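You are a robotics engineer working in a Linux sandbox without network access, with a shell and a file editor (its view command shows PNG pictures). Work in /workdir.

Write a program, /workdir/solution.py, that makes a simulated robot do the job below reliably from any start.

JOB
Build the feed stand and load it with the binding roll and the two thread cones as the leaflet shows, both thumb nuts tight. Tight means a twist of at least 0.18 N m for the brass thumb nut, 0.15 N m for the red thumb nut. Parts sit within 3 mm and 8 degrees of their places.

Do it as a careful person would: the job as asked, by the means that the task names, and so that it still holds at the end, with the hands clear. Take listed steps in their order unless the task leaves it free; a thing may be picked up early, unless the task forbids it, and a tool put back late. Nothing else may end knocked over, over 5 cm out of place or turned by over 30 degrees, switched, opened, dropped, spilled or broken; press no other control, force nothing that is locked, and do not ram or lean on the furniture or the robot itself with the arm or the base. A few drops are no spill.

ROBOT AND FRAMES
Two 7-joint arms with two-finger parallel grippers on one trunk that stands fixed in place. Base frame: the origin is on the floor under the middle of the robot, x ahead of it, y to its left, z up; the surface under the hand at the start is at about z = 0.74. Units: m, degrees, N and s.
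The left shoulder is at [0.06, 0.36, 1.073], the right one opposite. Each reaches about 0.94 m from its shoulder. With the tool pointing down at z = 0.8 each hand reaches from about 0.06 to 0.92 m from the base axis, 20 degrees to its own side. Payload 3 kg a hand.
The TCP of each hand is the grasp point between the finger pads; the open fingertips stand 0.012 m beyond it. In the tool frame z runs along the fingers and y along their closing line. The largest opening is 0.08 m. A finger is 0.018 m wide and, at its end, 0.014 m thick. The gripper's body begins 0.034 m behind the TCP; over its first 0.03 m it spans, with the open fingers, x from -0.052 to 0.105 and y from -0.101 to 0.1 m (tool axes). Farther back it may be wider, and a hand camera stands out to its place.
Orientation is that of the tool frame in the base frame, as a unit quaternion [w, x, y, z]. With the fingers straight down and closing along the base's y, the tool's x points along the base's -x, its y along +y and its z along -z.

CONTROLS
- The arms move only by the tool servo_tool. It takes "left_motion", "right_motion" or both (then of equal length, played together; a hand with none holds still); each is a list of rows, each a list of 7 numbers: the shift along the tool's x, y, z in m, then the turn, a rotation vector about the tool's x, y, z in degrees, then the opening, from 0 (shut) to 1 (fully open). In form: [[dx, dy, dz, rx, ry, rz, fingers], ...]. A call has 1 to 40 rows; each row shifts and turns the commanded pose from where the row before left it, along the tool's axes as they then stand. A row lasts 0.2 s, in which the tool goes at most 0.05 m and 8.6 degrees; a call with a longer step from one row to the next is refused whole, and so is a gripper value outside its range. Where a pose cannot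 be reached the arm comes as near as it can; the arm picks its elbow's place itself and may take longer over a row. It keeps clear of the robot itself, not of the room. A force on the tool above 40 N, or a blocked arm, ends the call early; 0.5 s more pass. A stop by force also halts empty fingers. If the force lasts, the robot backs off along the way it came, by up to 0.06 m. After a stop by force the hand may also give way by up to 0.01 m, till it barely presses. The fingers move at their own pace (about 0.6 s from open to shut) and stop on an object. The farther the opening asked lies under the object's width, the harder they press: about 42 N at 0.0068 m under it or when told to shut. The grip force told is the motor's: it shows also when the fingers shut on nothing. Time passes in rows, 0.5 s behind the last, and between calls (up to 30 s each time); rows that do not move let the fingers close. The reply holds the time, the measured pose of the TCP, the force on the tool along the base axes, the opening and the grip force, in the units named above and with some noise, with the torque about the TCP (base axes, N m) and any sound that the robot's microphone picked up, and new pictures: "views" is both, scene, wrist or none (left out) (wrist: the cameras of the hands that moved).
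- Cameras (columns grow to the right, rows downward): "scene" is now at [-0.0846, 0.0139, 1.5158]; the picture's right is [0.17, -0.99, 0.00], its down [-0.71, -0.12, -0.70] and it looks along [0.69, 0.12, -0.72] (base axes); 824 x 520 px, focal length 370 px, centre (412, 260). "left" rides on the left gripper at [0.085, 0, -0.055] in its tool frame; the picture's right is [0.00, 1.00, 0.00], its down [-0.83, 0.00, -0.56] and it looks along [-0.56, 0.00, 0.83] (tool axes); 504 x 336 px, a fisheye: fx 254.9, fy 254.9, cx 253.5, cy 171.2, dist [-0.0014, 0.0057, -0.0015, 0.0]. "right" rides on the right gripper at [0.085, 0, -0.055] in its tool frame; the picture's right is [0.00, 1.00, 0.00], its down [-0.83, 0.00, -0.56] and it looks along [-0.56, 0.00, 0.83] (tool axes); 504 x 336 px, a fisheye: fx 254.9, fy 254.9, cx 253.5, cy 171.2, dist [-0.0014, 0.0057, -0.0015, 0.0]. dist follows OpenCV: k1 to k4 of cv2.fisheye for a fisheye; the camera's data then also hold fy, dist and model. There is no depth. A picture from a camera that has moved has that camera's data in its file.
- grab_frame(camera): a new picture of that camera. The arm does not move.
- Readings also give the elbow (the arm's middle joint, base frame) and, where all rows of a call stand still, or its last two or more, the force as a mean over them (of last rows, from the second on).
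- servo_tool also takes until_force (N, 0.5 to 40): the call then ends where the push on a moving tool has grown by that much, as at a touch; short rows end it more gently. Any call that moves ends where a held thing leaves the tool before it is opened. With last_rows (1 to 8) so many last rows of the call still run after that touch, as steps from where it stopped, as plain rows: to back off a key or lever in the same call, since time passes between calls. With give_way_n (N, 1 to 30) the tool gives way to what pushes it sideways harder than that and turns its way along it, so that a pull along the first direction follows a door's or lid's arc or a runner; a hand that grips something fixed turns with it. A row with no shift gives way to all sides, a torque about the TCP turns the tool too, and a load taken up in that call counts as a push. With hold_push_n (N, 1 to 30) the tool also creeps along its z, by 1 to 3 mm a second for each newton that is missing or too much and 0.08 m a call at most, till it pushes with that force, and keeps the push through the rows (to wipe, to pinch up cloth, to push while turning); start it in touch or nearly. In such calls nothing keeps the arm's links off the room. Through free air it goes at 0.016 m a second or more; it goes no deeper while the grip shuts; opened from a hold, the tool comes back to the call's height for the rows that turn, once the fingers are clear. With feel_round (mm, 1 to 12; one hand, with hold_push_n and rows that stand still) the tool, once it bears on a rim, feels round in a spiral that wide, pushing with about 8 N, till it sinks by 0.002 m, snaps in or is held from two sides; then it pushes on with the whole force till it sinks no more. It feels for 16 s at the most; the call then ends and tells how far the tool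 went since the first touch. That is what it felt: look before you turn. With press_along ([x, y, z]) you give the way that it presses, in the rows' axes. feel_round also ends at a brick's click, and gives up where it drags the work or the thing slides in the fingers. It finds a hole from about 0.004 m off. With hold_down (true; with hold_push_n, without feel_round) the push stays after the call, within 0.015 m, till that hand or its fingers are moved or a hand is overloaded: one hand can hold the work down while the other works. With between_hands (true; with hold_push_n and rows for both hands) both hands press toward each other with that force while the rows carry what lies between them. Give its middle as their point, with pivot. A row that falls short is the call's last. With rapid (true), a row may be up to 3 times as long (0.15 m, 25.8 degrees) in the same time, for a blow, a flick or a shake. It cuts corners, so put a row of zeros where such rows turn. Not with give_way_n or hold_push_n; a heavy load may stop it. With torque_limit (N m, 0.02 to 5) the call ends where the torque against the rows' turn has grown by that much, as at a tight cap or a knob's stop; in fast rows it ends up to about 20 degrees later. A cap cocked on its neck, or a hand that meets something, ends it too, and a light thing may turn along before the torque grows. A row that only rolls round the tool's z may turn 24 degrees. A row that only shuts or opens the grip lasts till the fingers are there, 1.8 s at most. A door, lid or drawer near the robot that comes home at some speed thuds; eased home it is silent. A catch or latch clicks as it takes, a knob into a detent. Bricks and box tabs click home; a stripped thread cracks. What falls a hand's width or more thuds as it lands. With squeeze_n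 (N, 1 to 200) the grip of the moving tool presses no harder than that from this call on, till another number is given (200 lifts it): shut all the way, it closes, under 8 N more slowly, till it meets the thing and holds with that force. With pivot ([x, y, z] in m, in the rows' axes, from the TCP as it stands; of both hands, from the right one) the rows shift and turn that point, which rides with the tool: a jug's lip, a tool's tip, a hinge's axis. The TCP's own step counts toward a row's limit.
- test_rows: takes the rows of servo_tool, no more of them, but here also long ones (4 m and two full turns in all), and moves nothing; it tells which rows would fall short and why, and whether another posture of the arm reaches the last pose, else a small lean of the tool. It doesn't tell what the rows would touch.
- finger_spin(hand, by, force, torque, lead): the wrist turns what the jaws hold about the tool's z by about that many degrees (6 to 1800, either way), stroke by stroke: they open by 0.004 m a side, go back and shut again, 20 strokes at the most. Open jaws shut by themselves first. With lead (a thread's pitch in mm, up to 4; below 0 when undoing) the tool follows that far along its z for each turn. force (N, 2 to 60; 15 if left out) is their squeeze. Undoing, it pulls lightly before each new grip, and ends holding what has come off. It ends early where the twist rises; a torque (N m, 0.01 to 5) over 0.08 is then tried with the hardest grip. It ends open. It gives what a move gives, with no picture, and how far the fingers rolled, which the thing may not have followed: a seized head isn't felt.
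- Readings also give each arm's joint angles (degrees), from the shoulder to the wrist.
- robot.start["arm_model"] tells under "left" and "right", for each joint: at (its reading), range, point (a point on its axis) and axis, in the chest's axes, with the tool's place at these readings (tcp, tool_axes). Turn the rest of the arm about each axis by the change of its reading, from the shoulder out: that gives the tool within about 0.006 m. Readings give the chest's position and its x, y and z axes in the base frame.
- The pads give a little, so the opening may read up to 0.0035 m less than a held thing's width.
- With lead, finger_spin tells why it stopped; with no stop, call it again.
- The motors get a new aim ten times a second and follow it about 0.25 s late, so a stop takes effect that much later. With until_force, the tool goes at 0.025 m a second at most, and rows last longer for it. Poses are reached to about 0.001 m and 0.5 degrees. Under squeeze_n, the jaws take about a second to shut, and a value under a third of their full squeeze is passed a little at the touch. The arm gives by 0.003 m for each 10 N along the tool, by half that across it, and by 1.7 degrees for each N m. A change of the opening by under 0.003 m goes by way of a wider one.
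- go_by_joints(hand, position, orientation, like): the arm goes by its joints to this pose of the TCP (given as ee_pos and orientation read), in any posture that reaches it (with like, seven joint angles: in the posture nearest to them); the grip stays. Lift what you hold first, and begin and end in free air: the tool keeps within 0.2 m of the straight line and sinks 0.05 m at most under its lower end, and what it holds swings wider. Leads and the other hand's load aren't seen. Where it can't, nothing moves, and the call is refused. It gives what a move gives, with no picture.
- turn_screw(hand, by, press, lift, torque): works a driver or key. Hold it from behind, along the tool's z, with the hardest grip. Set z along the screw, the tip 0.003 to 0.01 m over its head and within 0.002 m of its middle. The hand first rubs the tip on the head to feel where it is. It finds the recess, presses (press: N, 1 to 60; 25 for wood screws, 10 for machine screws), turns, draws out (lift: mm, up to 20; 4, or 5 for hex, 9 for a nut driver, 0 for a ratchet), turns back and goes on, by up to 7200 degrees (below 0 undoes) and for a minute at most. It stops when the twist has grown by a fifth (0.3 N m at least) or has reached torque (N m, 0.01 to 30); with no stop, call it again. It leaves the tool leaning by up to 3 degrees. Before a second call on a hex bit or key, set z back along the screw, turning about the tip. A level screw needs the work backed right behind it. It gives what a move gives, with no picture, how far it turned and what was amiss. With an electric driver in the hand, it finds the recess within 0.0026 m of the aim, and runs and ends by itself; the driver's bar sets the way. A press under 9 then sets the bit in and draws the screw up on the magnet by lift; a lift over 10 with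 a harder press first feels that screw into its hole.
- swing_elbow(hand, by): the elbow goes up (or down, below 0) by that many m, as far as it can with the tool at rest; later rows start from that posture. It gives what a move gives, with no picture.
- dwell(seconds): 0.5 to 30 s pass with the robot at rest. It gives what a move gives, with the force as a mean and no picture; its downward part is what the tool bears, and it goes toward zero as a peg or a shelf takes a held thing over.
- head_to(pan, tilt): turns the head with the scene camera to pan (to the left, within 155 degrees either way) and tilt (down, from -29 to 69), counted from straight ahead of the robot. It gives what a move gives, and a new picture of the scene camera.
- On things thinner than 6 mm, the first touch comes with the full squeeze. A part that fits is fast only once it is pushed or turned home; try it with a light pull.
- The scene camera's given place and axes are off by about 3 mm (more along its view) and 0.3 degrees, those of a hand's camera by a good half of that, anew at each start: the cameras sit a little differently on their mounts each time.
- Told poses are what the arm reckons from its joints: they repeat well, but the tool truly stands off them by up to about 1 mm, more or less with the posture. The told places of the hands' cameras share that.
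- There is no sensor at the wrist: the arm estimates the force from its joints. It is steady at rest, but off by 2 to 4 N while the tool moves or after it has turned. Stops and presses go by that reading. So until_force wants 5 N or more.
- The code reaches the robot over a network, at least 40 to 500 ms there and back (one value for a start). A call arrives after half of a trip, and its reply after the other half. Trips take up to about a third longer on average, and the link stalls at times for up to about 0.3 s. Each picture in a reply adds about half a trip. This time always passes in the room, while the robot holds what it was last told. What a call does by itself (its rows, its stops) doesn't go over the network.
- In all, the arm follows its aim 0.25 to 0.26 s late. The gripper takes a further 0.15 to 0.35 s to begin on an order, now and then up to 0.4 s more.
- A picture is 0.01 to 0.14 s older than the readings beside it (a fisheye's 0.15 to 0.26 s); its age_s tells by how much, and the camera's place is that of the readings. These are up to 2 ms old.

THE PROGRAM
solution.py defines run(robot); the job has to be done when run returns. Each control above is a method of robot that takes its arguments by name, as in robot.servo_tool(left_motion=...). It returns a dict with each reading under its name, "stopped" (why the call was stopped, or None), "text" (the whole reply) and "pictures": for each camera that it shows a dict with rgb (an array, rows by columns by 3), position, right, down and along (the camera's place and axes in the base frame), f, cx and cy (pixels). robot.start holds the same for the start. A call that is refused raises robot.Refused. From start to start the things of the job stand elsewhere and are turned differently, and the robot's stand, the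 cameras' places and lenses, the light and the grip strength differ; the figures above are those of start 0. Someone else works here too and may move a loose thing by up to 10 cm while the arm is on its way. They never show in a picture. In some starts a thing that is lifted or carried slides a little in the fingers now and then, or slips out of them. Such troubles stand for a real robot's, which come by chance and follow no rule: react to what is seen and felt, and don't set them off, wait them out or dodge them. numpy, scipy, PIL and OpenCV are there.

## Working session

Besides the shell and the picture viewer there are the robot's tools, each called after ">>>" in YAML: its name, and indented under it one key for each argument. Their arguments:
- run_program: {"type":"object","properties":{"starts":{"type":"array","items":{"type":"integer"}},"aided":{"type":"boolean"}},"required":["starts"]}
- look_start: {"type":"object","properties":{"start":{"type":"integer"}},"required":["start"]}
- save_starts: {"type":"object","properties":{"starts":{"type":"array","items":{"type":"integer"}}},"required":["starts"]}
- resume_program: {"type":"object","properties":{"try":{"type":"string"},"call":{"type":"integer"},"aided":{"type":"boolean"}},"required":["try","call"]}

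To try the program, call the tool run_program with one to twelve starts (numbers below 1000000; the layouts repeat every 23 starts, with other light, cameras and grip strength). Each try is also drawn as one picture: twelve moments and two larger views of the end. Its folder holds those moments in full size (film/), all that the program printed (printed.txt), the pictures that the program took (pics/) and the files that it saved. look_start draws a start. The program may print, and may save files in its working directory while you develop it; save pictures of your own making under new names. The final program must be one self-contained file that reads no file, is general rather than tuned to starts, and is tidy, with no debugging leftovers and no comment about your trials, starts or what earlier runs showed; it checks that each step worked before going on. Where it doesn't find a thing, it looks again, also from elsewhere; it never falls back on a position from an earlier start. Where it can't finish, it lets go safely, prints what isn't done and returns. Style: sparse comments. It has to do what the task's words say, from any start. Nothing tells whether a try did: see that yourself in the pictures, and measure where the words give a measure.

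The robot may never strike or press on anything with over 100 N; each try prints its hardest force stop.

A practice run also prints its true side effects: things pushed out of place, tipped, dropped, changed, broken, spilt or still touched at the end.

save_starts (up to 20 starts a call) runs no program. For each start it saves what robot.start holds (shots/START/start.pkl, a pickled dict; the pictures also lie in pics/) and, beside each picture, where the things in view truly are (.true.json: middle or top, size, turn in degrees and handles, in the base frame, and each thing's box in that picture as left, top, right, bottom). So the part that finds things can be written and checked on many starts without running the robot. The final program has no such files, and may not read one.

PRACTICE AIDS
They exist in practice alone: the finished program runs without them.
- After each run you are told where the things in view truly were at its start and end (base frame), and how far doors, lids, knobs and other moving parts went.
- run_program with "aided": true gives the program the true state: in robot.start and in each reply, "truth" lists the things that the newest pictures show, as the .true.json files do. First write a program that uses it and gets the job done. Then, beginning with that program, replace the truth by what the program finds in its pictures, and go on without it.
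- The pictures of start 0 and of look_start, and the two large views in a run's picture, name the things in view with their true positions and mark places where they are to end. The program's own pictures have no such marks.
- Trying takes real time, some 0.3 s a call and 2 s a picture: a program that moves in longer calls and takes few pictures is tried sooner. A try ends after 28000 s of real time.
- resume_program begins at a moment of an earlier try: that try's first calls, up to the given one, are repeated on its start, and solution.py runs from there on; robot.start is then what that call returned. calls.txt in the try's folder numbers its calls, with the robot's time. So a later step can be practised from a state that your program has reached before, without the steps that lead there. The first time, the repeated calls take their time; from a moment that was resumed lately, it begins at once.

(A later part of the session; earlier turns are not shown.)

```bash
cd /workdir; cat src/a_geometry.py src/b_shapes.py
```

```text
"""Builds the feed stand from the kit on the table. Lengths are in mm and angles in degrees."""
import cv2
import numpy as np
from scipy.spatial.transform import Rotation

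UP = np.array([0., 0., 1.])
DOWN = np.diag([-1., 1., -1.])
inverse = np.linalg.inv


# ---------------------------------------------------------------- geometry

def turn(x=0., y=0., z=0.):
    return Rotation.from_rotvec([x, y, z], degrees=True).as_matrix()


def pose(place=(0, 0, 0), axes=np.eye(3)):
    T = np.eye(4)
    T[:3, :3], T[:3, 3] = axes, place
    return T


def apply(T, points):
    return np.asarray(points, float) @ T[:3, :3].T + T[:3, 3]


def shifted(T, by):
    return pose(T[:3, 3] + by, T[:3, :3])


def raised(T, by):
    return shifted(T, by * UP)


def spun(T, by):
    return T @ pose(axes=turn(z=by))


def unit(v):
    return v / np.maximum(np.linalg.norm(v, axis=-1, keepdims=True), 1e-9)


def dot(a, b):
    return (a * b).sum(-1)


def angle(a, b):
    return np.degrees(np.arccos(np.clip(dot(a, b), -1, 1)))


def swing(a, b):
    """Rotation vector of the shortest turn from direction a to direction b."""
    return unit(np.cross(a, b) + [1e-7, 0, 0]) * angle(a, b)


def tilt(T):
    return angle(T[:3, 2], UP)


def heading(v):
    return np.degrees(np.arctan2(v[1], v[0]))


def apart(a, b):
    return np.hypot(a[0] - b[0], a[1] - b[1])


def grid(*axes):
    return np.stack(np.meshgrid(*axes, indexing='ij'), -1).reshape(-1, len(axes))


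def ramp(x, zero, one):
    return np.clip((x - zero) / (one - zero), 0, 1)


def hidden(points, eye, columns):
    """Which points lie behind upright cylinders (x, y, radius, bottom, top), seen from the eye."""
    if not len(columns):
        return np.zeros(len(points), bool)
    ray = (eye - points)[:, None]
    rise = np.where(abs(ray[..., 2]) < 1e-3, 1e-3, ray[..., 2])
    a, b = ((columns[:, k] - points[:, None, 2]) / rise for k in (3, 4))
    first, last = np.maximum(np.minimum(a, b), 0), np.minimum(np.maximum(a, b), 1)
    to, flat = columns[:, :2] - points[:, None, :2], ray[..., :2]
    along = np.clip(dot(to, flat) / (dot(flat, flat) + 1e-9), first, last)
    return ((first < last) & (np.linalg.norm(to - along[..., None] * flat, axis=2) < columns[:, 2])).any(1)


# ---------------------------------------------------------------- shapes

RED, ORANGE, YELLOW, GREEN, BLUE, WOOD, BLACK, WHITE, GREY, MAT, ANY = range(11)


class Shape:
    """A body of turned and square pieces, with its origin in the middle of its foot.

    edges: place, direction, normals of the two faces, rounding, colour. skin: place, normal, colour.
    """

    def __init__(self):
        self.edges, self.skin = np.zeros((0, 14)), np.zeros((0, 7))
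        self.walls, self.slabs = [], np.zeros((0, 5))
        self.round = True

    def _add(self, name, vectors, *numbers):
        rows = np.hstack(np.broadcast_arrays(*vectors))
        setattr(self, name, np.vstack([getattr(self, name), np.c_[rows, np.tile(numbers, (len(rows), 1))]]))

    def turned(self, colour, *profile, at=(0, 0)):
        """Adds a piece by its profile of (radius, height, rounding), from the top outward and down."""
        rounding = [(*corner, 0)[2] for corner in profile]
        profile, centre = np.array([corner[:2] for corner in profile], float), np.r_[at, 0]
        steps = np.diff(profile, axis=0)
        normals = unit(np.c_[-steps[:, 1], steps[:, 0]])

        def spokes(count):
            a = (np.arange(count) + 0.5) * 2 * np.pi / count
            return np.c_[np.cos(a), np.sin(a), 0 * a]

        for k, (r, z) in enumerate(profile[1:-1]):
            out = spokes(int(np.clip(3 * r + 0.5, 20, 72)))
            faces = [out * n[0] + UP * n[1] for n in normals[k:k + 2]]
            self._add('edges', [centre + out * r + UP * z, np.cross(UP, out), *faces], rounding[k + 1], colour)
        for a, b, n in zip(profile, profile[1:], normals):
            length = np.linalg.norm(b - a)
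            if n[0] > -0.5 and length > 2.5:
                for r, z in np.linspace(a, b, int(length / 20) + 3)[1:-1]:
                    out = spokes(12)
                    self._add('skin', [centre + out * r + UP * z, out * n[0] + UP * n[1]], colour)
            if n[0] > 0.5:
                if length > 5:
                    self.walls.append((centre, a, b, n, colour))
                cuts = np.linspace(a, b, int(length / 22) + 2)
                for top, foot in zip(cuts, cuts[1:]):
                    self.slabs = np.vstack([self.slabs, [*at, max(top[0], foot[0]), foot[1], top[1]]])
        self.round &= not any(at)
        return self

    def square(self, colour, width, length, foot, top, rounding=0, at=(0, 0), hole=False):
        centre, half, e = np.r_[at, (foot + top) / 2], np.array([width, length, top - foot]) / 2, np.eye(3)
        for k in range(3):
            i, j = (k + 1) % 3, (k + 2) % 3
            run = np.linspace(-0.85, 0.85, int(np.clip(half[k] / 2, 6, 36)))[:, None] * e[k]
            for a, b in grid([-1, 1], [-1, 1]):
                place, faces = centre + half * (run + a * e[i] + b * e[j]), [a * e[i], b * e[j]]
                if not hole:
                    self._add('edges', [place, e[k], *faces], rounding, colour)
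                elif faces[0][2] + faces[1][2] > 0:
                    self._add('edges', [place, e[k], UP, UP - sum(faces)], rounding, colour)
            if not hole and min(half[i], half[j]) * 15 > max(half[i], half[j]):
                spots = grid(*[np.linspace(-0.6, 0.6, int(np.clip(half[m] / 15, 2, 6))) for m in (i, j)]) @ e[[i, j]]
                for a in (-1, 1):
                    self._add('skin', [centre + half * (spots + a * e[k]), a * e[k]], colour)
        if not hole and width < 50:
            cuts = np.linspace(foot, top, int((top - foot) / 22) + 2)
            self.slabs = np.vstack([self.slabs] + [[*at, width / 2, a, b] for a, b in zip(cuts, cuts[1:])])
        self.round = False
        return self

    def outline(self, eye):
        """Edges seen from the eye: place, direction, outward side (zero for a crease), colour."""
        place, run, one, two, rounding, colour = np.split(self.edges, [3, 6, 9, 12, 13], axis=1)
        sight = unit(eye - place)
        front = np.c_[dot(one, sight), dot(two, sight)] > 0.02
        across, crease = unit(np.cross(run, sight)), front.all(1, keepdims=True)
        out = across * np.sign(dot(across, one + two))[:, None] * ~crease
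        place = place + rounding * (out + crease * unit(one + two) - (one + two) / (1 + dot(one, two))[:, None])
        found = [np.hstack([place, run, out, colour])[front.any(1)]]
        for centre, a, b, n, colour in self.walls:
            to = eye - centre
            reach = (a[0] - n[1] / n[0] * (to[2] - a[1])) / max(np.hypot(*to[:2]), 1e-6)
            if abs(reach) < 0.95:
                for side in np.arctan2(to[1], to[0]) + np.array([-1, 1]) * np.arccos(reach):
                    out = np.array([np.cos(side), np.sin(side), 0])
                    ends = [centre + out * r + UP * z for r, z in (a, b)]
                    line = np.linspace(*ends, int(np.clip(abs(a[1] - b[1]) / 2.5 + 0.1, 5, 24)) + 2)[1:-1]
                    rest = np.r_[unit(ends[0] - ends[1]), out * n[0] + UP * n[1], colour]
                    found.append(np.c_[line, np.tile(rest, (len(line), 1))])
        return self._unhidden(np.vstack(found), eye)

    def surface(self, eye):
        return self._unhidden(self.skin[dot(self.skin[:, 3:6], unit(eye - self.skin[:, :3])) > 0.25], eye)

    def _unhidden(self, rows, eye):
        lifted = rows[:, :3] + 1.5 * unit(eye - rows[:, :3])
        return rows[~hidden(lifted, eye, self.cores)]

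    def __add__(self, other):
        both = Shape()
        for name in ('edges', 'skin', 'slabs'):
            setattr(both, name, np.vstack([getattr(self, name), getattr(other, name)]))
        both.walls, both.round = self.walls + other.walls, self.round and other.round
        return both

    def columns(self, T):
        """Upright cylinders that enclose the body at this pose."""
        s, c = np.sin(np.radians(tilt(T))), abs(T[2, 2])
        half, r = (self.slabs[:, 4] - self.slabs[:, 3]) / 2, self.slabs[:, 2]
        middle = apply(T, np.c_[self.slabs[:, :2], self.slabs[:, 3] + half])
        rise = r * s + half * c
        return np.c_[middle[:, :2], np.hypot(r, half * s), middle[:, 2] - rise, middle[:, 2] + rise]

    def distance(self, points):
        x, y, r, foot, top = self.slabs.T
        beside = np.hypot(points[:, :1] - x, points[:, 1:2] - y) - r
        beyond = np.maximum(points[:, 2:] - top, foot - points[:, 2:])
        return np.hypot(np.maximum(beside, 0), np.maximum(beyond, 0)).min(1)

    @property
    def cores(self):
        return self.slabs * [1, 1, 0.85, 1, 1] - [0, 0, 0.5, 0, 0.5]

    @property
    def height(self):
        return self.edges[:, 2].max()

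    @property
    def radius(self):
        return np.hypot(*self.edges[:, :2].T).max()

    @property
    def taper(self):
        return max([np.degrees(np.arcsin(n[1])) for _, a, b, n, _ in self.walls if a[1] - b[1] > 30], default=0)

    def rested(self, place, axes, level):
        """The pose with its middle over a place and its lowest point on a level."""
        T = pose(np.r_[place[:2], 0] - axes[:, 2] * self.height / 2, axes)
        return raised(T, level - apply(T, self.edges[:, :3])[:, 2].min())


def ring(colour, hole, radius, height, rounding):
    return Shape().turned(colour, (hole, height - 2), (hole, height), (radius, height, rounding), (radius, 0, rounding),
                          (hole, 0), (hole, 2))


def nut(colour, hole, flat, radius, height):
    bevel = radius - flat
    return Shape().turned(colour, (hole, height - 2), (hole, height), (flat, height), (radius, height - bevel),
                          (radius, bevel), (flat, 0), (hole, 0), (hole, 2))


def flange(colour, hub, flat, height):
    return Shape().turned(colour, (4.4, height - 2), (4.4, height), (flat, height), (hub, height - hub + flat), (hub, 3),
                          (60, 3, 0.6), (60, 0, 0.6), (4.4, 0))


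def cone(colour):
    return (Shape().turned(colour, (12, 84), (14.5, 84), (17.5, 80), (26, 8), (22, 3))
            .turned(ANY, (10, 88), (10, 90), (12, 90), (12.5, 84)).turned(ANY, (22, 3), (22, 0), (19, 0), (19, 2)))


def guide():
    shape = Shape().square(BLACK, 20, 20, 0, 22, 0.8).turned(BLACK, (3.3, 20), (3.3, 22), (10, 22))
    for eye in ((-64, -49), (-64, 49)):
        shape.turned(WHITE, (2.5, 12), (2.5, 14), (6, 14), (6, 11), (2.5, 11), at=eye)
        shape.slabs = np.vstack([shape.slabs] + [[*np.multiply(eye, k), 2, 11, 14] for k in np.arange(0.2, 0.9, 0.09)])
    return shape


def base():
    shape = Shape().square(BLUE, 149.8, 340.1, 0, 12.1, 3)
    for at, radius, bright, top in ((SPINDLE, 4, 70, 86.1), (ROLLER_PIN, 3.05, 45.5, 47)):
        shape.turned(ANY, (0, top), (radius, top, 1.2), (radius, bright), (0, bright), at=at)
        shape.turned(BLUE, (radius, bright - 2), (radius, 12), at=at)
    for at in SOCKETS:
        shape.turned(BLUE, (3.95, 28), (3.95, 29.6, 0.3), (11.75, 29.6, 0.75), (11.75, 12), at=at)
    shape.square(BLUE, 24.25, 24.25, 12, 42, 0.35, MAST_SOCKET)
    return shape.square(BLUE, 12.9, 12.9, 12, 42, 0.3, MAST_SOCKET, hole=True)


SPINDLE, ROLLER_PIN, MAST_SOCKET = (-0.1, 100), (-56.2, 29.9), (45.85, -71.35)
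SOCKETS = [(-18.4, -22.5), (-18.4, -120.65)]

SHAPES = {
    'base': base(),
    'mat': Shape().square(MAT, 336, 878, 11, 12),
    'peg': Shape().turned(WOOD, (0, 0), (7.5, 0), (7.5, -9), (0, -9)),
    'cup': Shape().turned(WOOD, (4.3, 14), (4.3, 16), (10.3, 16), (10.3, 0), (0, 0)),
    'block': Shape().square(WOOD, 26, 26, 0, 28),
    'yellow flange': flange(YELLOW, 15, 14, 17),
    'white flange': flange(WHITE, 19, 17, 15),
    'roll': (Shape().turned(BLACK, (23, 25), (48, 25, 2), (48, 0, 2), (23, 0))
             .turned(WOOD, (20, 22), (20, 25), (23, 25), (30, 25))),
    'red cone': cone(RED),
    'black cone': cone(BLACK),
    'pad': ring(ORANGE, 4.4, 25.3, 8, 1.2),
    'washer': ring(RED, 4.4, 25, 4, 0.8),
    'plate': Shape().turned(BLACK, (4.4, 1), (4.4, 3), (28, 3), (28, 8), (30, 8, 0.5), (30, 0, 0.8), (4.4, 0)),
    'roller': Shape().turned(GREEN, (3.4, 28), (3.4, 30), (11, 30, 0.5), (11, 28, 0.5), (8, 28), (8, 2),
                             (11, 2, 0.5), (11, 0, 0.5), (3.4, 0)),
    'holder': Shape().turned(WHITE, (4.4, 38), (4.4, 40), (11.5, 40), (12.8, 37), (16.8, 0), (4.4, 0), (4.4, 2)),
    'brass nut': nut(YELLOW, 4.2, 14, 15.5, 14),
    'red nut': nut(RED, 3.2, 11.3, 12.5, 12),
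    'guide': guide(),
    'mast': Shape().square(ANY, 12, 12, 0, 168, 0.5).turned(ANY, (0, 180.5), (3, 180.5, 1), (3, 168)),
    'pin': Shape().turned(ANY, (0, 84), (4, 84, 1.2), (4, 0, 1.2), (0, 0)),
    'spring': ring(ANY, 5.5, 8, 16, 0.8),
}
```

```bash
cd /workdir; cat src/c_vision.py src/d_bench.py
```

```text
# ---------------------------------------------------------------- pictures

TABLE_TOP, MAT_TOP = 740, 752


def hand_pieces(opening):
    """Corners of the fingers and the palm in the tool frame."""
    finger = np.array([(0, 12), (14, 12), (0, -6), (16, -6), (12, -34), (29, -24), (29, -34)], float)
    fingers = [np.array([(x, side * (opening / 2 + y), z) for y, z in finger for x in (-9.5, 9.5)]) for side in (-1, 1)]
    return fingers + [grid([-23, 23], [y, y + 17], [-34, -50]) for y in range(-102, 102, 17)]


def sample(image, pixels):
    flat = pixels.reshape(-1, pixels.shape[-2], 2).astype(np.float32)
    found = cv2.remap(image, flat[..., 0], flat[..., 1], cv2.INTER_LINEAR)
    return found.reshape(pixels.shape[:-1] + image.shape[2:])


class View:
    """A picture of a hand's camera, with its colours taken relative to the mat."""

    def __init__(self, picture, tool, opening, mount, mat_colour=None):
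        u, _, v = np.linalg.svd(np.array([picture[k] for k in ('right', 'down', 'along')], float).T)
        self.told = pose(1000 * np.array(picture['position']), u @ v)
        self.mount, self.tool = mount, tool
        self.focal, self.lens = np.array([picture['f'], picture['fy']]), picture['dist']
        self.centre = np.array([picture['cx'], picture['cy']]) - 0.5
        rgb = np.asarray(picture['rgb'], np.float32)
        self.clear = np.zeros(rgb.shape[:2], np.float32)
        cv2.circle(self.clear, self.centre.astype(int).tolist(), 272, 1, -1)
        self.clear[:3] = self.clear[-3:] = self.clear[:, :3] = self.clear[:, -3:] = 0
        for corners in hand_pieces(opening):
            hull = cv2.convexHull(self.project(apply(tool, corners)).astype(np.int32))
            cv2.fillConvexPoly(self.clear, hull, 0)
            cv2.polylines(self.clear, [hull], True, 0, 5)
        logs = np.log(cv2.GaussianBlur(rgb, (0, 0), 0.8) + 8)
        self.mat_colour = self._mat_colour(logs, mat_colour)
        self.image = (cv2.GaussianBlur(rgb, (0, 0), 0.6) + 8) * np.exp(-self.mat_colour)
        self.colours = self._classes(logs - self.mat_colour)

    @property
    def camera(self):
        return self.told @ self.mount

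    @property
    def eye(self):
        return self.camera[:3, 3]

    def project(self, points):
        camera = self.camera
        q = (points - camera[:3, 3]) @ camera[:3, :3]
        r = np.hypot(q[..., 0], q[..., 1]) + 1e-9
        a = np.arctan2(r, q[..., 2])
        bent = a * np.polyval([*self.lens[::-1], 1], a * a)
        return self.centre + self.focal * q[..., :2] * (bent / r)[..., None]

    def rays(self):
        """Directions of every other pixel, in the camera's axes."""
        rows, columns = (np.arange(0.5, n, 2) for n in self.clear.shape)
        bent = (np.stack(np.meshgrid(columns, rows), -1) - self.centre) / self.focal
        a = np.linalg.norm(bent, axis=2, keepdims=True)
        return np.dstack([unit(bent) * np.sin(a), np.cos(a)])

    def slopes(self, points):
        """Pixels of the points, and how they move with each coordinate."""
        pixels = self.project(points[:, None] + 0.1 * np.eye(4, 3, -1))
        return pixels[:, 0], 10 * (pixels[:, 1:] - pixels[:, :1])

    def shows(self, points):
        return sample(self.clear, self.project(points)) > 0.9

    def _mat_colour(self, logs, before):
        spots = grid(np.arange(560, 870, 8.), np.arange(-340, 450, 8.), [MAT_TOP])
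        spots = spots[self.shows(spots)]
        if len(spots) < 50:
            return before if before is not None else np.median(logs.reshape(-1, 3), 0)
        seen = sample(logs, self.project(spots))
        colour = np.median(seen, 0) if before is None else before
        for _ in range(3):
            off = seen - colour
            alike = (np.ptp(off, axis=1) < 0.07) & (abs(off[:, 1]) < 0.45)
            if alike.sum() > 30:
                colour = np.median(seen[alike], 0)
        return colour

    def _classes(self, logs):
        red, blue, light = logs[..., 0] - logs[..., 1], logs[..., 2] - logs[..., 1], logs.max(2)

        def near(r, b, reach):
            return ramp(np.hypot(red - r, blue - b), 1.25 * reach, 0.75 * reach)

        grey = near(0.02, 0.03, 0.16)
        plain = (near(0, 0, 0.07) * (abs(light) < 0.4) * self.clear).astype(np.float32)
        around = cv2.blur(plain * light, (71, 71)) / (cv2.blur(plain, (71, 71)) + 0.03)
        mat = near(0, 0, 0.11) * ramp(abs(light - around), 0.35, 0.15)
        blue_base, wood = near(-0.21, 0.25, 0.17), near(0.23, -0.23, 0.17)
        maps = [ramp(red, 0.5, 0.7) * ramp(blue, -0.45, -0.3),
                near(0.52, -0.7, 0.25),
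                ramp(blue, -0.45, -0.65) * ramp(red + 0.5 * blue, 0.15, 0.0),
                ramp(red, -0.2, -0.35) * ramp(blue, -0.05, -0.2),
                blue_base,
                wood,
                ramp(light, -0.5, -0.75) * near(0.02, 0.05, 0.3),
                grey * ramp(light - around + 3 * red, 0.1, 0.3),
                near(0.02, 0.05, 0.2) * (1 - mat),
                mat,
                np.full_like(red, 0.5)]
        return np.vstack(maps).astype(np.float32)

    def colour(self, pixels, classes):
        """How well the pixels match their colour classes."""
        rows = np.clip(pixels[..., 1], 0, len(self.clear) - 1) + classes * len(self.clear)
        return sample(self.colours, np.stack([pixels[..., 0], rows], -1))

    def features(self, shape, T, others, kind='outline'):
        """The shape's outline or surface points that this picture shows, in the base frame."""
        rows = getattr(shape, kind)(apply(inverse(T), self.eye))
        count = len(rows)
        rows[:, :3] = apply(T, rows[:, :3])
        for k in range(3, rows.shape[1] - 1, 3):
            rows[:, k:k + 3] = rows[:, k:k + 3] @ T[:3, :3].T
        if count:
            rows = rows[self.shows(rows[:, :3]) & ~hidden(rows[:, :3], self.eye, others)]
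        return rows, len(rows) / max(count, 1)


def edge_frames(view, rows):
    """Pixels, slopes and image normals of outline points, and which of them border the body."""
    pixels, slopes = view.slopes(rows[:, :3])
    run = unit(np.einsum('ni,nij->nj', rows[:, 3:6], slopes))
    normals = run[:, ::-1] * [1, -1]
    outward = dot(normals, np.einsum('ni,nij->nj', rows[:, 6:9], slopes))
    return pixels, slopes, normals * np.where(outward < 0, -1, 1)[:, None], outward != 0


def likeness(shape, T, views, others, shifts=np.zeros((1, 3))):
    """How well the shape matches the pictures at each shift of its pose, from 0 to about 1."""
    total, weight = np.zeros(len(shifts)), 0.1
    for view in views:
        rows, share = view.features(shape, T, others)
        if share < 0.2 or len(rows) < 8:
            continue
        rows = rows[::len(rows) // 100 + 1]
        pixels, slopes, normals, rim = edge_frames(view, rows)
        pixels = pixels + np.einsum('si,nij->snj', shifts, slopes)
        inner, outer = pixels - 1.5 * normals, pixels + 1.5 * normals
        step = np.linalg.norm(np.sqrt(sample(view.image, inner)) - np.sqrt(sample(view.image, outer)), axis=2)
        step = ramp(step, 0.03, 0.2)
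        border = np.where(rows[:, 9] == ANY, 0.7 * step, view.colour(inner, rows[:, 9]) - view.colour(outer, rows[:, 9]))
        skin, _ = view.features(shape, T, others, 'surface')
        skin, filled = skin[skin[:, 6] != ANY], step
        if len(skin):
            pixels, slopes = view.slopes(skin[:, :3])
            filled = view.colour(pixels + np.einsum('si,nij->snj', shifts, slopes), skin[:, 6])
        score = step.mean(1) + (border * rim).sum(1) / max(rim.sum(), 1) + filled.mean(1)
        trust = share * min(1, 250 / np.linalg.norm(T[:3, 3] - view.eye))
        total, weight = total + trust * score / 2.5, weight + trust
    return total / weight


def search(shape, T, views, others, shifts):
    scores = likeness(shape, T, views, others, shifts)
    return scores.max(), shifted(T, shifts[scores.argmax()])


def edge_offsets(view, rows, window):
    """How far the nearest fitting edge lies from each outline point, in pixels along its normal."""
    pixels, slopes, normals, rim = edge_frames(view, rows)
    steps = np.arange(-window - 2, window + 2.01, 0.5)
    line = pixels[:, None] + steps[:, None] * normals[:, None]
    aside = (normals[:, ::-1] * [1, -1])[:, None]
    profile = sum(sample(view.image, line + k * aside) for k in (-1, 0, 1)) / 3
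    slope = np.linalg.norm(profile[:, 4:-2] - profile[:, 2:-4], axis=2)
    own = view.colour(line, rows[:, 9:])
    inner, outer = own[:, :-6], own[:, 6:]
    fitting = 0.15 + np.where(rim[:, None], inner * (1 - 0.7 * outer), inner * outer)
    steps = steps[3:-3]
    peaks = np.zeros(slope.shape, bool)
    peaks[:, 1:-1] = (slope[:, 1:-1] >= slope[:, 2:]) & (slope[:, 1:-1] > slope[:, :-2])
    contrast = slope / np.sqrt(profile[:, 3:-3].mean(2) + 0.01) / 2
    best = (peaks * np.sqrt(contrast) * fitting * np.exp(-(steps / window) ** 2)).argmax(1).clip(1, len(steps) - 2)
    n = np.arange(len(rows))
    before, peak, after = (slope[n, best + k] for k in (-1, 0, 1))
    offsets = steps[best] + (0.25 * (before - after) / np.minimum(before - 2 * peak + after, -1e-6)).clip(-0.5, 0.5)
    weights = peaks[n, best] * ramp(contrast[n, best], 0.012, 0.06) * ramp(fitting[n, best], 0.1, 0.5) * np.where(rim, 1, 0.5)
    return offsets, weights, np.einsum('nij,nj->ni', slopes, normals)


def refine(shape, T, views, others, spread, about=None, mount=None, windows=(4, 3, 2, 2, 1.5)):
    """Fits the pose to the edges in the pictures, and with it the camera's mount if one is given.

    spread: how far the pose may be off along and round the axes of the frame `about`.
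    Also gives the share of edges that fit.
    """
    about = pose(apply(T, UP * shape.height / 2)) if about is None else about
    spread = np.r_[spread, [1.5, 1.5, 2, 0.25, 0.25, 0.25] if mount is not None else []]
    prior, moved, share = np.diag(1 / np.maximum(spread, 1e-3) ** 2), np.zeros(len(spread)), 0
    for window in windows:
        found = []
        for view in views:
            rows, _ = view.features(shape, T, others)
            if len(rows) >= 8:
                offsets, weights, by_place = edge_offsets(view, rows, window)
                frames = [(about, 1)] + [(view.camera, -1)] * (mount is not None)
                found.append(np.column_stack([offsets, weights] + [
                    sign * by @ frame[:3, :3] for frame, sign in frames
                    for by in (by_place, np.radians(np.cross(rows[:, :3] - frame[:3, 3], by_place)))]))
        if not found:
            return T, 0
        offsets, weights, by = np.split(np.vstack(found), [1, 2], axis=1)
        change = np.zeros(len(spread))
        for _ in range(6):
            misses = offsets - by @ change[:, None]
            trust = weights / (1 + (misses / (0.25 * window)) ** 2)
            change = np.linalg.solve(by.T @ (trust * by) + prior, (by.T @ (trust * offsets))[:, 0] - prior @ moved)
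        share = np.mean((abs(misses) < 0.8) & (weights > 0.1))
        moved += change
        T = about @ pose(change[:3], turn(*change[3:6])) @ inverse(about) @ T
        about = shifted(about, about[:3, :3] @ change[:3])
        if mount is not None:
            mount[:] = mount @ pose(change[6:9], turn(*change[9:]))
    return T, share

# ---------------------------------------------------------------- the bench

KIT = ['yellow flange', 'white flange', 'roll', 'red cone', 'pad', 'pad', 'washer', 'plate', 'plate', 'mast', 'black cone',
       'roller', 'guide', 'holder', 'holder', 'brass nut', 'red nut', 'pin', 'pin', 'spring']
STANDS = {'pin': 'cup', 'mast': 'block', **dict.fromkeys(['washer', 'roller', 'spring', 'plate', 'pad', 'guide'], 'peg')}

# What to look for: colour, radius and height of a blob.
CUES = {
    'yellow flange': [(YELLOW, 60, 5)], 'white flange': [(WHITE, 60, 5)], 'roll': [(BLACK, 48, 15)],
    'red cone': [(RED, 24, 15), (RED, 20, 45)], 'black cone': [(BLACK, 24, 15), (BLACK, 20, 45)],
    'pad': [(ORANGE, 25, 12)], 'washer': [(RED, 25, 8)], 'plate': [(BLACK, 30, 10)], 'roller': [(GREEN, 10, 18)],
    'guide': [(BLACK, 11, 18)], 'holder': [(WHITE, 14, 28), (WHITE, 14, 10)], 'brass nut': [(YELLOW, 15, 7)],
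    'red nut': [(RED, 12, 6)], 'spring': [(WHITE, 8, 22), (GREY, 8, 12)],
    'pin': [(WOOD, 10, 12), (GREY, 6, 4)], 'mast': [(WOOD, 13, 22), (GREY, 8, 6)],
}

# The furniture, from the middle of the mat's foot.
MAT_HALF, BASE_HALF = np.array([168, 439]), np.array([75, 170])
TABLE_FRONT, TABLE_BACK, TABLE_HALF = -195, 380, 507
LEAFLET_FOOT, LEAFLET_LEAN, LEAFLET_HALF, LEAFLET_TOP = 181, 0.56, 214, 266
WALL, DOOR_FRAME = 560, (-145, 510)


class Thing:
    def __init__(self, name, T=None):
        self.name, self.shape, self.T = name, SHAPES[name], T
        self.standing, self.seated = name in STANDS, False

    @property
    def look(self):
        return self.shape + SHAPES[STANDS[self.name]] if self.standing else self.shape

    @property
    def middle(self):
        return apply(self.T, UP * self.shape.height / 2)

    @property
    def fair(self):
        """The least likeness at which it counts as seen."""
        return 0.36 if self.name in ('pin', 'mast', 'spring') else 0.5


def box_distance(points, T, low, high):
    q = apply(inverse(T), points)
    return np.linalg.norm(np.maximum(np.maximum(low - q, q - high), 0), axis=-1)


def first(pair):
    return pair[0]


def nearest(views, place, count):
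    showing = [view for view in views if view.shows(np.array([place]))[0]]
    return sorted(showing, key=lambda view: np.linalg.norm(view.eye - place))[:count]


class Bench:
    """What is known of the table and the things on it."""

    def __init__(self):
        self.base, self.mat = Thing('base'), None
        self.parts, self.stands = [Thing(name) for name in KIT], []

    def things(self, *but):
        return [t for t in [self.base] + self.parts + self.stands if t.T is not None and t not in but]

    def screens(self, *but):
        """Cylinders that hide what is behind them."""
        return np.vstack([np.zeros((0, 5))] + [t.shape.columns(t.T) for t in self.things(*but)])

    def move_base(self, T):
        change = T @ inverse(self.base.T)
        for thing in [self.base] + [part for part in self.parts if part.seated]:
            thing.T = change @ thing.T

    def inside_mat(self, place):
        """How far a place lies inside the mat's edge, and the way out there."""
        q = apply(inverse(self.mat), place)[:2]
        k = np.argmin(MAT_HALF - abs(q))
        return MAT_HALF[k] - abs(q[k]), self.mat[:3, k] * np.sign(q[k])

    def on_base(self, points, margin=0):
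        return (abs(apply(inverse(self.base.T), points)[..., :2]) < BASE_HALF + margin).all(-1)

    def ground_distance(self, points):
        return np.minimum.reduce([
            box_distance(points, self.mat, [TABLE_FRONT, -TABLE_HALF, -60], [TABLE_BACK, TABLE_HALF, 0]),
            box_distance(points, self.mat, [*-MAT_HALF, 0], [*MAT_HALF, MAT_TOP - TABLE_TOP]),
            box_distance(points, self.base.T, [*-BASE_HALF, 0], [*BASE_HALF, 12])])

    def wall_distance(self, points):
        x, y, z = np.moveaxis(apply(inverse(self.mat), points), -1, 0)
        before = (LEAFLET_FOOT + LEAFLET_LEAN * z - x) / np.hypot(1, LEAFLET_LEAN)
        leaflet = np.linalg.norm(np.maximum([before, abs(y + 4) - LEAFLET_HALF, z - LEAFLET_TOP], 0), axis=0)
        return np.minimum.reduce([leaflet, WALL - y, np.hypot(*np.maximum([x - DOOR_FRAME[0], DOOR_FRAME[1] - y], 0))])

    def room(self, beads, things):
        """How far each set of spheres (x, y, z, radius) keeps from these things, up to 40."""
        flat = beads.reshape(-1, 4)
        gaps = np.full(len(flat), 40.)
        for thing in things:
            shape = thing.look
            near = np.flatnonzero((flat[:, 2] - flat[:, 3] < shape.columns(thing.T)[:, 4].max() + 40)
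                                  & (apart(flat.T, thing.middle) < np.hypot(shape.radius, shape.height / 2) + flat[:, 3] + 40))
            if len(near):
                gaps[near] = np.minimum(gaps[near], shape.distance(apply(inverse(thing.T), flat[near, :3])) - flat[near, 3])
        return gaps.reshape(beads.shape[:-1]).min(-1)

    def open_ground(self, view):
        """The pixels that look at the table, with no known part in the way."""
        camera = inverse(self.mat) @ view.camera
        eye, rays = camera[:3, 3], view.rays() @ camera[:3, :3].T
        x, y, _ = np.moveaxis(eye - rays * eye[2] / np.minimum(rays[..., 2:], -1e-3), -1, 0)
        ground = (x > TABLE_FRONT) & (x < TABLE_BACK) & (abs(y) < TABLE_HALF)
        facing = np.array([1, 0, -LEAFLET_LEAN])
        _, y, z = np.moveaxis(eye + rays * (LEAFLET_FOOT - eye @ facing) / np.maximum(rays @ facing, 1e-3)[..., None], -1, 0)
        ground &= (abs(y + 4) > LEAFLET_HALF + 4) | (z < -5)
        free = view.clear * cv2.resize(ground.astype(np.float32), view.clear.shape[::-1])
        for thing in self.things(self.base):
            if thing.name != 'guide':
                outline = cv2.convexHull(view.project(apply(thing.T, thing.look.edges[:, :3])).astype(np.int32))
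                cv2.fillConvexPoly(free, outline, 0)
                cv2.polylines(free, [outline], True, 0, 3)
        return free

    def hints(self, thing, views, count):
        """The places where the pictures agree best on an unexplained blob of the thing's colour."""
        xs, ys = np.arange(TABLE_FRONT, 280, 2.5), np.arange(-TABLE_HALF, TABLE_HALF, 2.5)
        grounds = [self.open_ground(view) for view in views]
        for colour, radius, height in CUES[thing.name]:
            spots = apply(self.mat, grid(xs, ys, [height + MAT_TOP - TABLE_TOP])).reshape(len(xs), len(ys), 3)
            total, weight = 0, 0.3
            for view, ground in zip(views, grounds):
                pixels = view.project(spots)
                trust = sample(ground, pixels) * np.minimum(1, 300 / np.linalg.norm(spots - view.eye, axis=2)) ** 2
                total, weight = total + trust * view.colour(pixels, colour), weight + trust
            seen, possible = total / weight, self.wall_distance(spots) > radius / 2
            if thing.standing:
                inside = box_distance(spots, self.mat, [*(12 - MAT_HALF), 0], [*(MAT_HALF - 12), 100]) == 0
                possible &= inside & ~self.on_base(spots, 20)
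                seen *= possible
            elif colour == WOOD:
                continue
            seen = cv2.GaussianBlur(seen, (0, 0), radius / 5) - 0.7 * cv2.GaussianBlur(seen, (0, 0), radius / 1.5)
            for x, y, r, _, _ in self.screens():
                possible &= apart(spots.T, (x, y)).T > r + 2
            for _ in range(count):
                place = spots[np.unravel_index(np.where(possible, seen, -1).argmax(), seen.shape)]
                possible &= apart(spots.T, place).T > 1.3 * radius + 8
                yield place

    def attitudes(self, thing, place):
        """Ways in which a thing may rest at a place, each with its levels: the usual ones, then the rare ones."""
        shape = thing.shape
        headings = [heading(self.mat[:3, 0]) + a for a in ([0] if shape.round else [0, -10, 10])]
        depth, out = self.inside_mat(place)
        levels = [TABLE_TOP] * int(depth < 10) + [MAT_TOP] * int(depth > -15) + [MAT_TOP + 12] * int(self.on_base(place, 15))
        usual, rare = [(turn(z=a), levels) for a in headings], []
        if thing.standing:
            return [usual]
        if abs(depth) < shape.radius + shape.height / 3:
            leans = (10,) if shape.radius > 40 else (12, 25, 45)
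            usual += [(turn(*np.cross(UP, out) * a), [TABLE_TOP, TABLE_TOP + 3]) for a in leans]
        if shape.height > 0.8 * shape.radius:
            rare += [(turn(z=a) @ turn(y=90 + shape.taper), levels) for a in range(0, 360, 12 if shape.height > 60 else 30)]
        if not shape.round:
            rare += [(turn(z=a), levels) for a in range(20, 350, 10)]
        return [usual, rare + [(turn(z=a) @ turn(x=180), levels) for a in headings]]

    def match(self, thing, place, views, attitudes):
        """The best of these attitudes near a place: its likeness and pose."""
        shape, others, views = thing.look, self.screens(thing), nearest(views, place, 6)
        line, tried = np.arange(-4, 5) * np.clip(shape.radius / 6, 2.5, 4), []
        for axes, levels in attitudes:
            shifts = grid(line, line, np.subtract(levels, levels[0]))
            tried.append(search(shape, shape.rested(place, axes, levels[0]), views, others, shifts))
        found = []
        for _, T in sorted(tried, key=first, reverse=True)[:3]:
            _, T = search(shape, T, views, others, grid(line, line, [0]))
            lean = 6 if 1 < tilt(T) < 60 else 0.3
            T, _ = refine(shape, T, views, others, [4, 4, 1 + lean / 3, lean, lean, 8], windows=(4, 3, 2, 2))
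            core = np.array([[*apply(T, UP * shape.height / 2), 2]])
            found.append((likeness(shape, T, views, others)[0] * (self.room(core, self.things(thing)) > 0), T))
        return max(found, key=first)

    def find(self, thing, views):
        """Searches the pictures for a thing, first in its stand if it has one."""
        thing.T = None
        for thing.standing in [True, False] if thing.standing else [False]:
            found, sure = [(0, None)], thing.fair + 0.22
            for place in self.hints(thing, views, 4):
                for attitudes in self.attitudes(thing, place):
                    found.append(self.match(thing, place, views, attitudes))
                    if found[-1][0] > sure and thing.name != 'holder':
                        break
                if max(found, key=first)[0] > sure:
                    break
            score, T = max(found, key=first)
            if score > thing.fair:
                thing.T = T
                return score
        thing.standing = thing.name in STANDS
        return 0
```

```bash
cd /workdir; cat dev/lib.py dev/exp016.py dev/t10.py dev/t10s.py dev/ds.py
```

```text
import sys,glob,os
sys.path.insert(0,'/workdir/dev')
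from ds import *
for _f in sorted(glob.glob('/workdir/src/[a-z]_*.py')): exec(compile(open(_f).read(),_f,'exec'))
NONE=np.zeros((0,5))
def views_of(d):
    out={}
    for side in ('left','right'):
        mount=np.eye(4);col=None;out[side]=[]
        for s in d['shots']:
            if s['side']!=side: continue
            v=View(s['pic'],pose(s['p'],s['R']),80,mount,col);col=v.mat_colour;v.rgb=s['pic']['rgb'];v.tag=s['tag'];out[side].append(v)
    return out
def overlay(v,items,others=NONE,size=320,box=None,pad=8):
    R=[v.features(sh,T,others)[0] for sh,T in items];R=np.vstack(R)
    if not len(R): return np.zeros((size,size,3),np.uint8)
    uv=v.project(R[:,:3]);b=uv if box is None else v.project(box)
    c=(b.min(0)+b.max(0))/2;h=(b.max(0)-b.min(0)).max()/2+pad;k=size/2/h
    M=np.array([[-k,0,size/2+k*c[0]],[0,-k,size/2+k*c[1]]])
    im=cv2.warpAffine((255*(v.rgb/255.)**0.7).astype(np.uint8),M,(size,size),flags=cv2.INTER_CUBIC)
    for q,r in zip(uv@M[:,:2].T+M[:,2],R): cv2.circle(im,tuple(int(a) for a in np.round(q)),1,(255,0,255) if r[6:9].any() else (0,255,255),-1)
    return im
PAL=np.array([(255,0,0),(255,140,0),(255,255,0),(0,200,0),(0,80,255),(150,100,50),(0,0,0),(255,255,255),(255,0,255),(120,160,150)],float)
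def classes(v):
    m=v.colours.reshape(11,*v.clear.shape)[:10].copy();m[8]*=0.6;m[9]*=0.5
    im=np.where((m.max(0)>0.3)[...,None],PAL[m.argmax(0)],70)*(0.4+0.6*v.clear[...,None])
    return im.astype(np.uint8)[::-1,::-1]
import pickle
def calibrated(k):
    d=data(k);V=views_of(d);C=pickle.load(open('/workdir/dev/calib.pkl','rb'))
    for side in V: V[side][0].mount[:]=C[k,side][0]
    d['base']=C[k,'left'][1];d['bases']={s:C[k,s][1] for s in V}
    return d,V
def rv(T): return Rotation.from_matrix(T[:3,:3]).as_rotvec(degrees=True)
TRUE={'washer':'washer','white flange':'white','roll':'binding','yellow flange':'yellow','spring':'spring','roller':'roller','pin':'spool pin','plate':'plate','pad':'foam','holder':'holder','black cone':'black thread','red cone':'red thread'}
def true_err(d,name,T):
    mid=apply(T,UP*SHAPES[name].height/2)
    if name=='mast': return np.linalg.norm(mid-[845,-338+d['off'],842]),0
    if name=='guide': return np.linalg.norm(mid-[863.5,181+d['off'],772]),0
    if name not in TRUE: return -1,0
    return min((np.linalg.norm(mid-1000*np.array(t['centre'])),t['tilt']) for t in d['start'] if TRUE[name] in t['name'])
import json
import numpy as np
from scipy.spatial.transform import Rotation as Rot
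DOWN=np.diag([-1.,1,-1])
def rot(v): return Rot.from_rotvec(v,degrees=True).as_matrix()
def Rz(a): return rot([0,0,a])
class Arm:
    def __init__(s,robot,side):
        s.robot=robot;s.side=side;s.sign=1 if side=='left' else -1;s.sh=np.array([60,360*s.sign,1073.]);s.read(robot.start);s.g=80
    def read(s,r):
        s.r=r;s.p=1000*np.array(r[s.side+'_ee_pos']);s.R=Rot.from_quat(r[s.side+'_orientation'],scalar_first=True).as_matrix()
    def az(s,p): return np.degrees(np.arctan2(p[1]-s.sh[1],p[0]-s.sh[0]))
    def split(s,p,R):
        ax=np.cross([0,0,-1],R[:,2]);n=np.linalg.norm(ax);t=ax/max(n,1e-9)*np.degrees(np.arctan2(n,-R[2,2]))
        M=rot(-t)@R@DOWN;mid=s.az(p)-45*s.sign
        return np.r_[p,t[:2],(np.degrees(np.arctan2(M[1,0],M[0,0]))-mid+180)%360-180+mid]
    def rows(s,p,R,step=45):
        a,b=s.split(s.p,s.R),s.split(p,R)
        n=int(max(1,np.ceil(np.linalg.norm((b-a)[:3])/step),np.ceil(np.linalg.norm((b-a)[3:])/8)))
        out=[];pc,Rc=s.p,s.R
        for q in np.linspace(a,b,n+1)[1:]:
            Rn=rot([q[3],q[4],0])@Rz(q[5])@DOWN
            out.append([*map(float,Rc.T@(q[:3]-pc)/1000),*map(float,Rot.from_matrix(Rc.T@Rn).as_rotvec(degrees=True)),s.g/80]);pc,Rc=q[:3],Rn
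        return out
    def go(s,p,R):
        rows=s.rows(np.array(p,float),R)+[[0]*6+[s.g/80]]
        while rows:
            s.read(s.robot.servo_tool(**{s.side+'_motion':rows[:40]},views='none'));rows=rows[40:]
            if s.r['stopped']: print('STOP',s.side,p,s.r['stopped']);break
        log.append((s.side,list(map(float,p)),s.p.round(1).tolist(),s.r[s.side+'_joint angles'],s.r[s.side+'_elbow']))
    def shot(s,tag):
        r=s.robot.grab_frame(camera=s.side);shots.append(dict(tag=tag,side=s.side,p=s.p.tolist(),R=s.R.tolist(),truth=r.get('truth'),position=list(map(float,r['pictures'][s.side]['position']))))
log=[];shots=[]
def run(robot):
    L=Arm(robot,'left');R=Arm(robot,'right')
    off=[t for t in robot.start['truth'] if 'washer' in t['name']][0]['centre'][1]*1000-292
    B=np.array([695,60+off,0])
    park=lambda A:A.go([430,380*A.sign,1100],Rz(0)@DOWN)
    park(R)
    for A in (L,R):
        s=A.sign
        for x,y,yaw in ((580,130,0),(580,380,0),(770,330,-90),(770,150,70)):
            A.go([x,B[1]+s*y,1020],Rz(s*yaw)@DOWN);A.shot('survey')
        for rel,z,dy in ((80,990,40),(80,905,40),(0,905,40),(-80,905,40),(-160,905,40)):
            p=B+[0,s*dy,z];A.go(p,Rz(A.az(p)+s*rel)@DOWN);A.shot('calib')
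        for rel,z,dy in ((-50,865,100),(20,865,22)):
            p=B+[0,s*dy,z];A.go(p,Rz(A.az(p)+s*rel)@DOWN);A.shot('low')
        A.go(B+[0,s*100,1020],DOWN)
        if s>0:
            t=robot.test_rows(left_motion=A.rows(np.array([950,300,800.]),DOWN,step=200));log.append({k:v for k,v in t.items() if k!='truth'})
            t=robot.test_rows(left_motion=A.rows(np.array([750,300,800.]),DOWN,step=200));log.append({k:v for k,v in t.items() if k!='truth'})
        park(A)
    json.dump(dict(shots=shots,log=log,start=robot.start['truth']),open('data.json','w'),default=str)
from lib import *
import time
out={}
for k in map(int,sys.argv[1:]):
    d,V=calibrated(k);b=Bench();b.base.T=d['base'];b.mat=pose([715.5,59.5+d['off'],740])
    views=V['left'][:5]+V['right'][:5]
    for t in b.parts:
        t0=time.time();f=b.find(t,views)
        out.setdefault(t.name,[]).append((k,f,true_err(d,t.name,t.T) if f else (999,0),tilt(t.T) if f else 0,t.standing,time.time()-t0))
    pickle.dump((b.base.T,b.mat,[(t.T,t.standing) for t in b.parts]),open('/workdir/dev/found%d.pkl'%k,'wb'))
pickle.dump(out,open('/tmp/det%s.pkl'%sys.argv[1],'wb'))
import pickle,glob,numpy as np
O={}
for f in glob.glob('/tmp/det*.pkl'):
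    for n,l in pickle.load(open(f,'rb')).items(): O.setdefault(n,[]).extend(l)
for n,L in O.items():
    bad=['%d:%.2f e%d t%d/%d'%(k,f,e[0],t,e[1]) for k,f,e,t,st,_ in L if e[0]>4.5 or abs(t-e[1])>5]
    b=[x[1] for x in L]
    print('%-13s %.2f..%.2f med %.2f st %d %.1fs'%(n,min(b),max(b),np.median(b),sum(x[4] for x in L),np.mean([x[5] for x in L])),bad)
import json,glob,sys,numpy as np
from PIL import Image
sys.path.insert(0,'/workdir/dev')
from geo import save,sheet
def folder(k): return glob.glob('/workdir/runs/01[678]_start%d'%(k+23))[0]
def num(f): return int(f.split('/')[-1].split('_')[0])
def pic(f):
    p=json.load(open(f.replace('.png','.json')));p['rgb']=np.array(Image.open(f).convert('RGB'));return p
def data(k):
    d=json.load(open(folder(k)+'/data.json'))
    fs=sorted([f for f in glob.glob(folder(k)+'/pics/*.png') if num(f)>0],key=num)
    assert len(fs)==len(d['shots'])
    for s,f in zip(d['shots'],fs): s['pic']=pic(f);s['p']=np.array(s['p']);s['R']=np.array(s['R'])
    d['off']=[t for t in d['start'] if 'washer' in t['name']][0]['centre'][1]*1000-292
    return d
```

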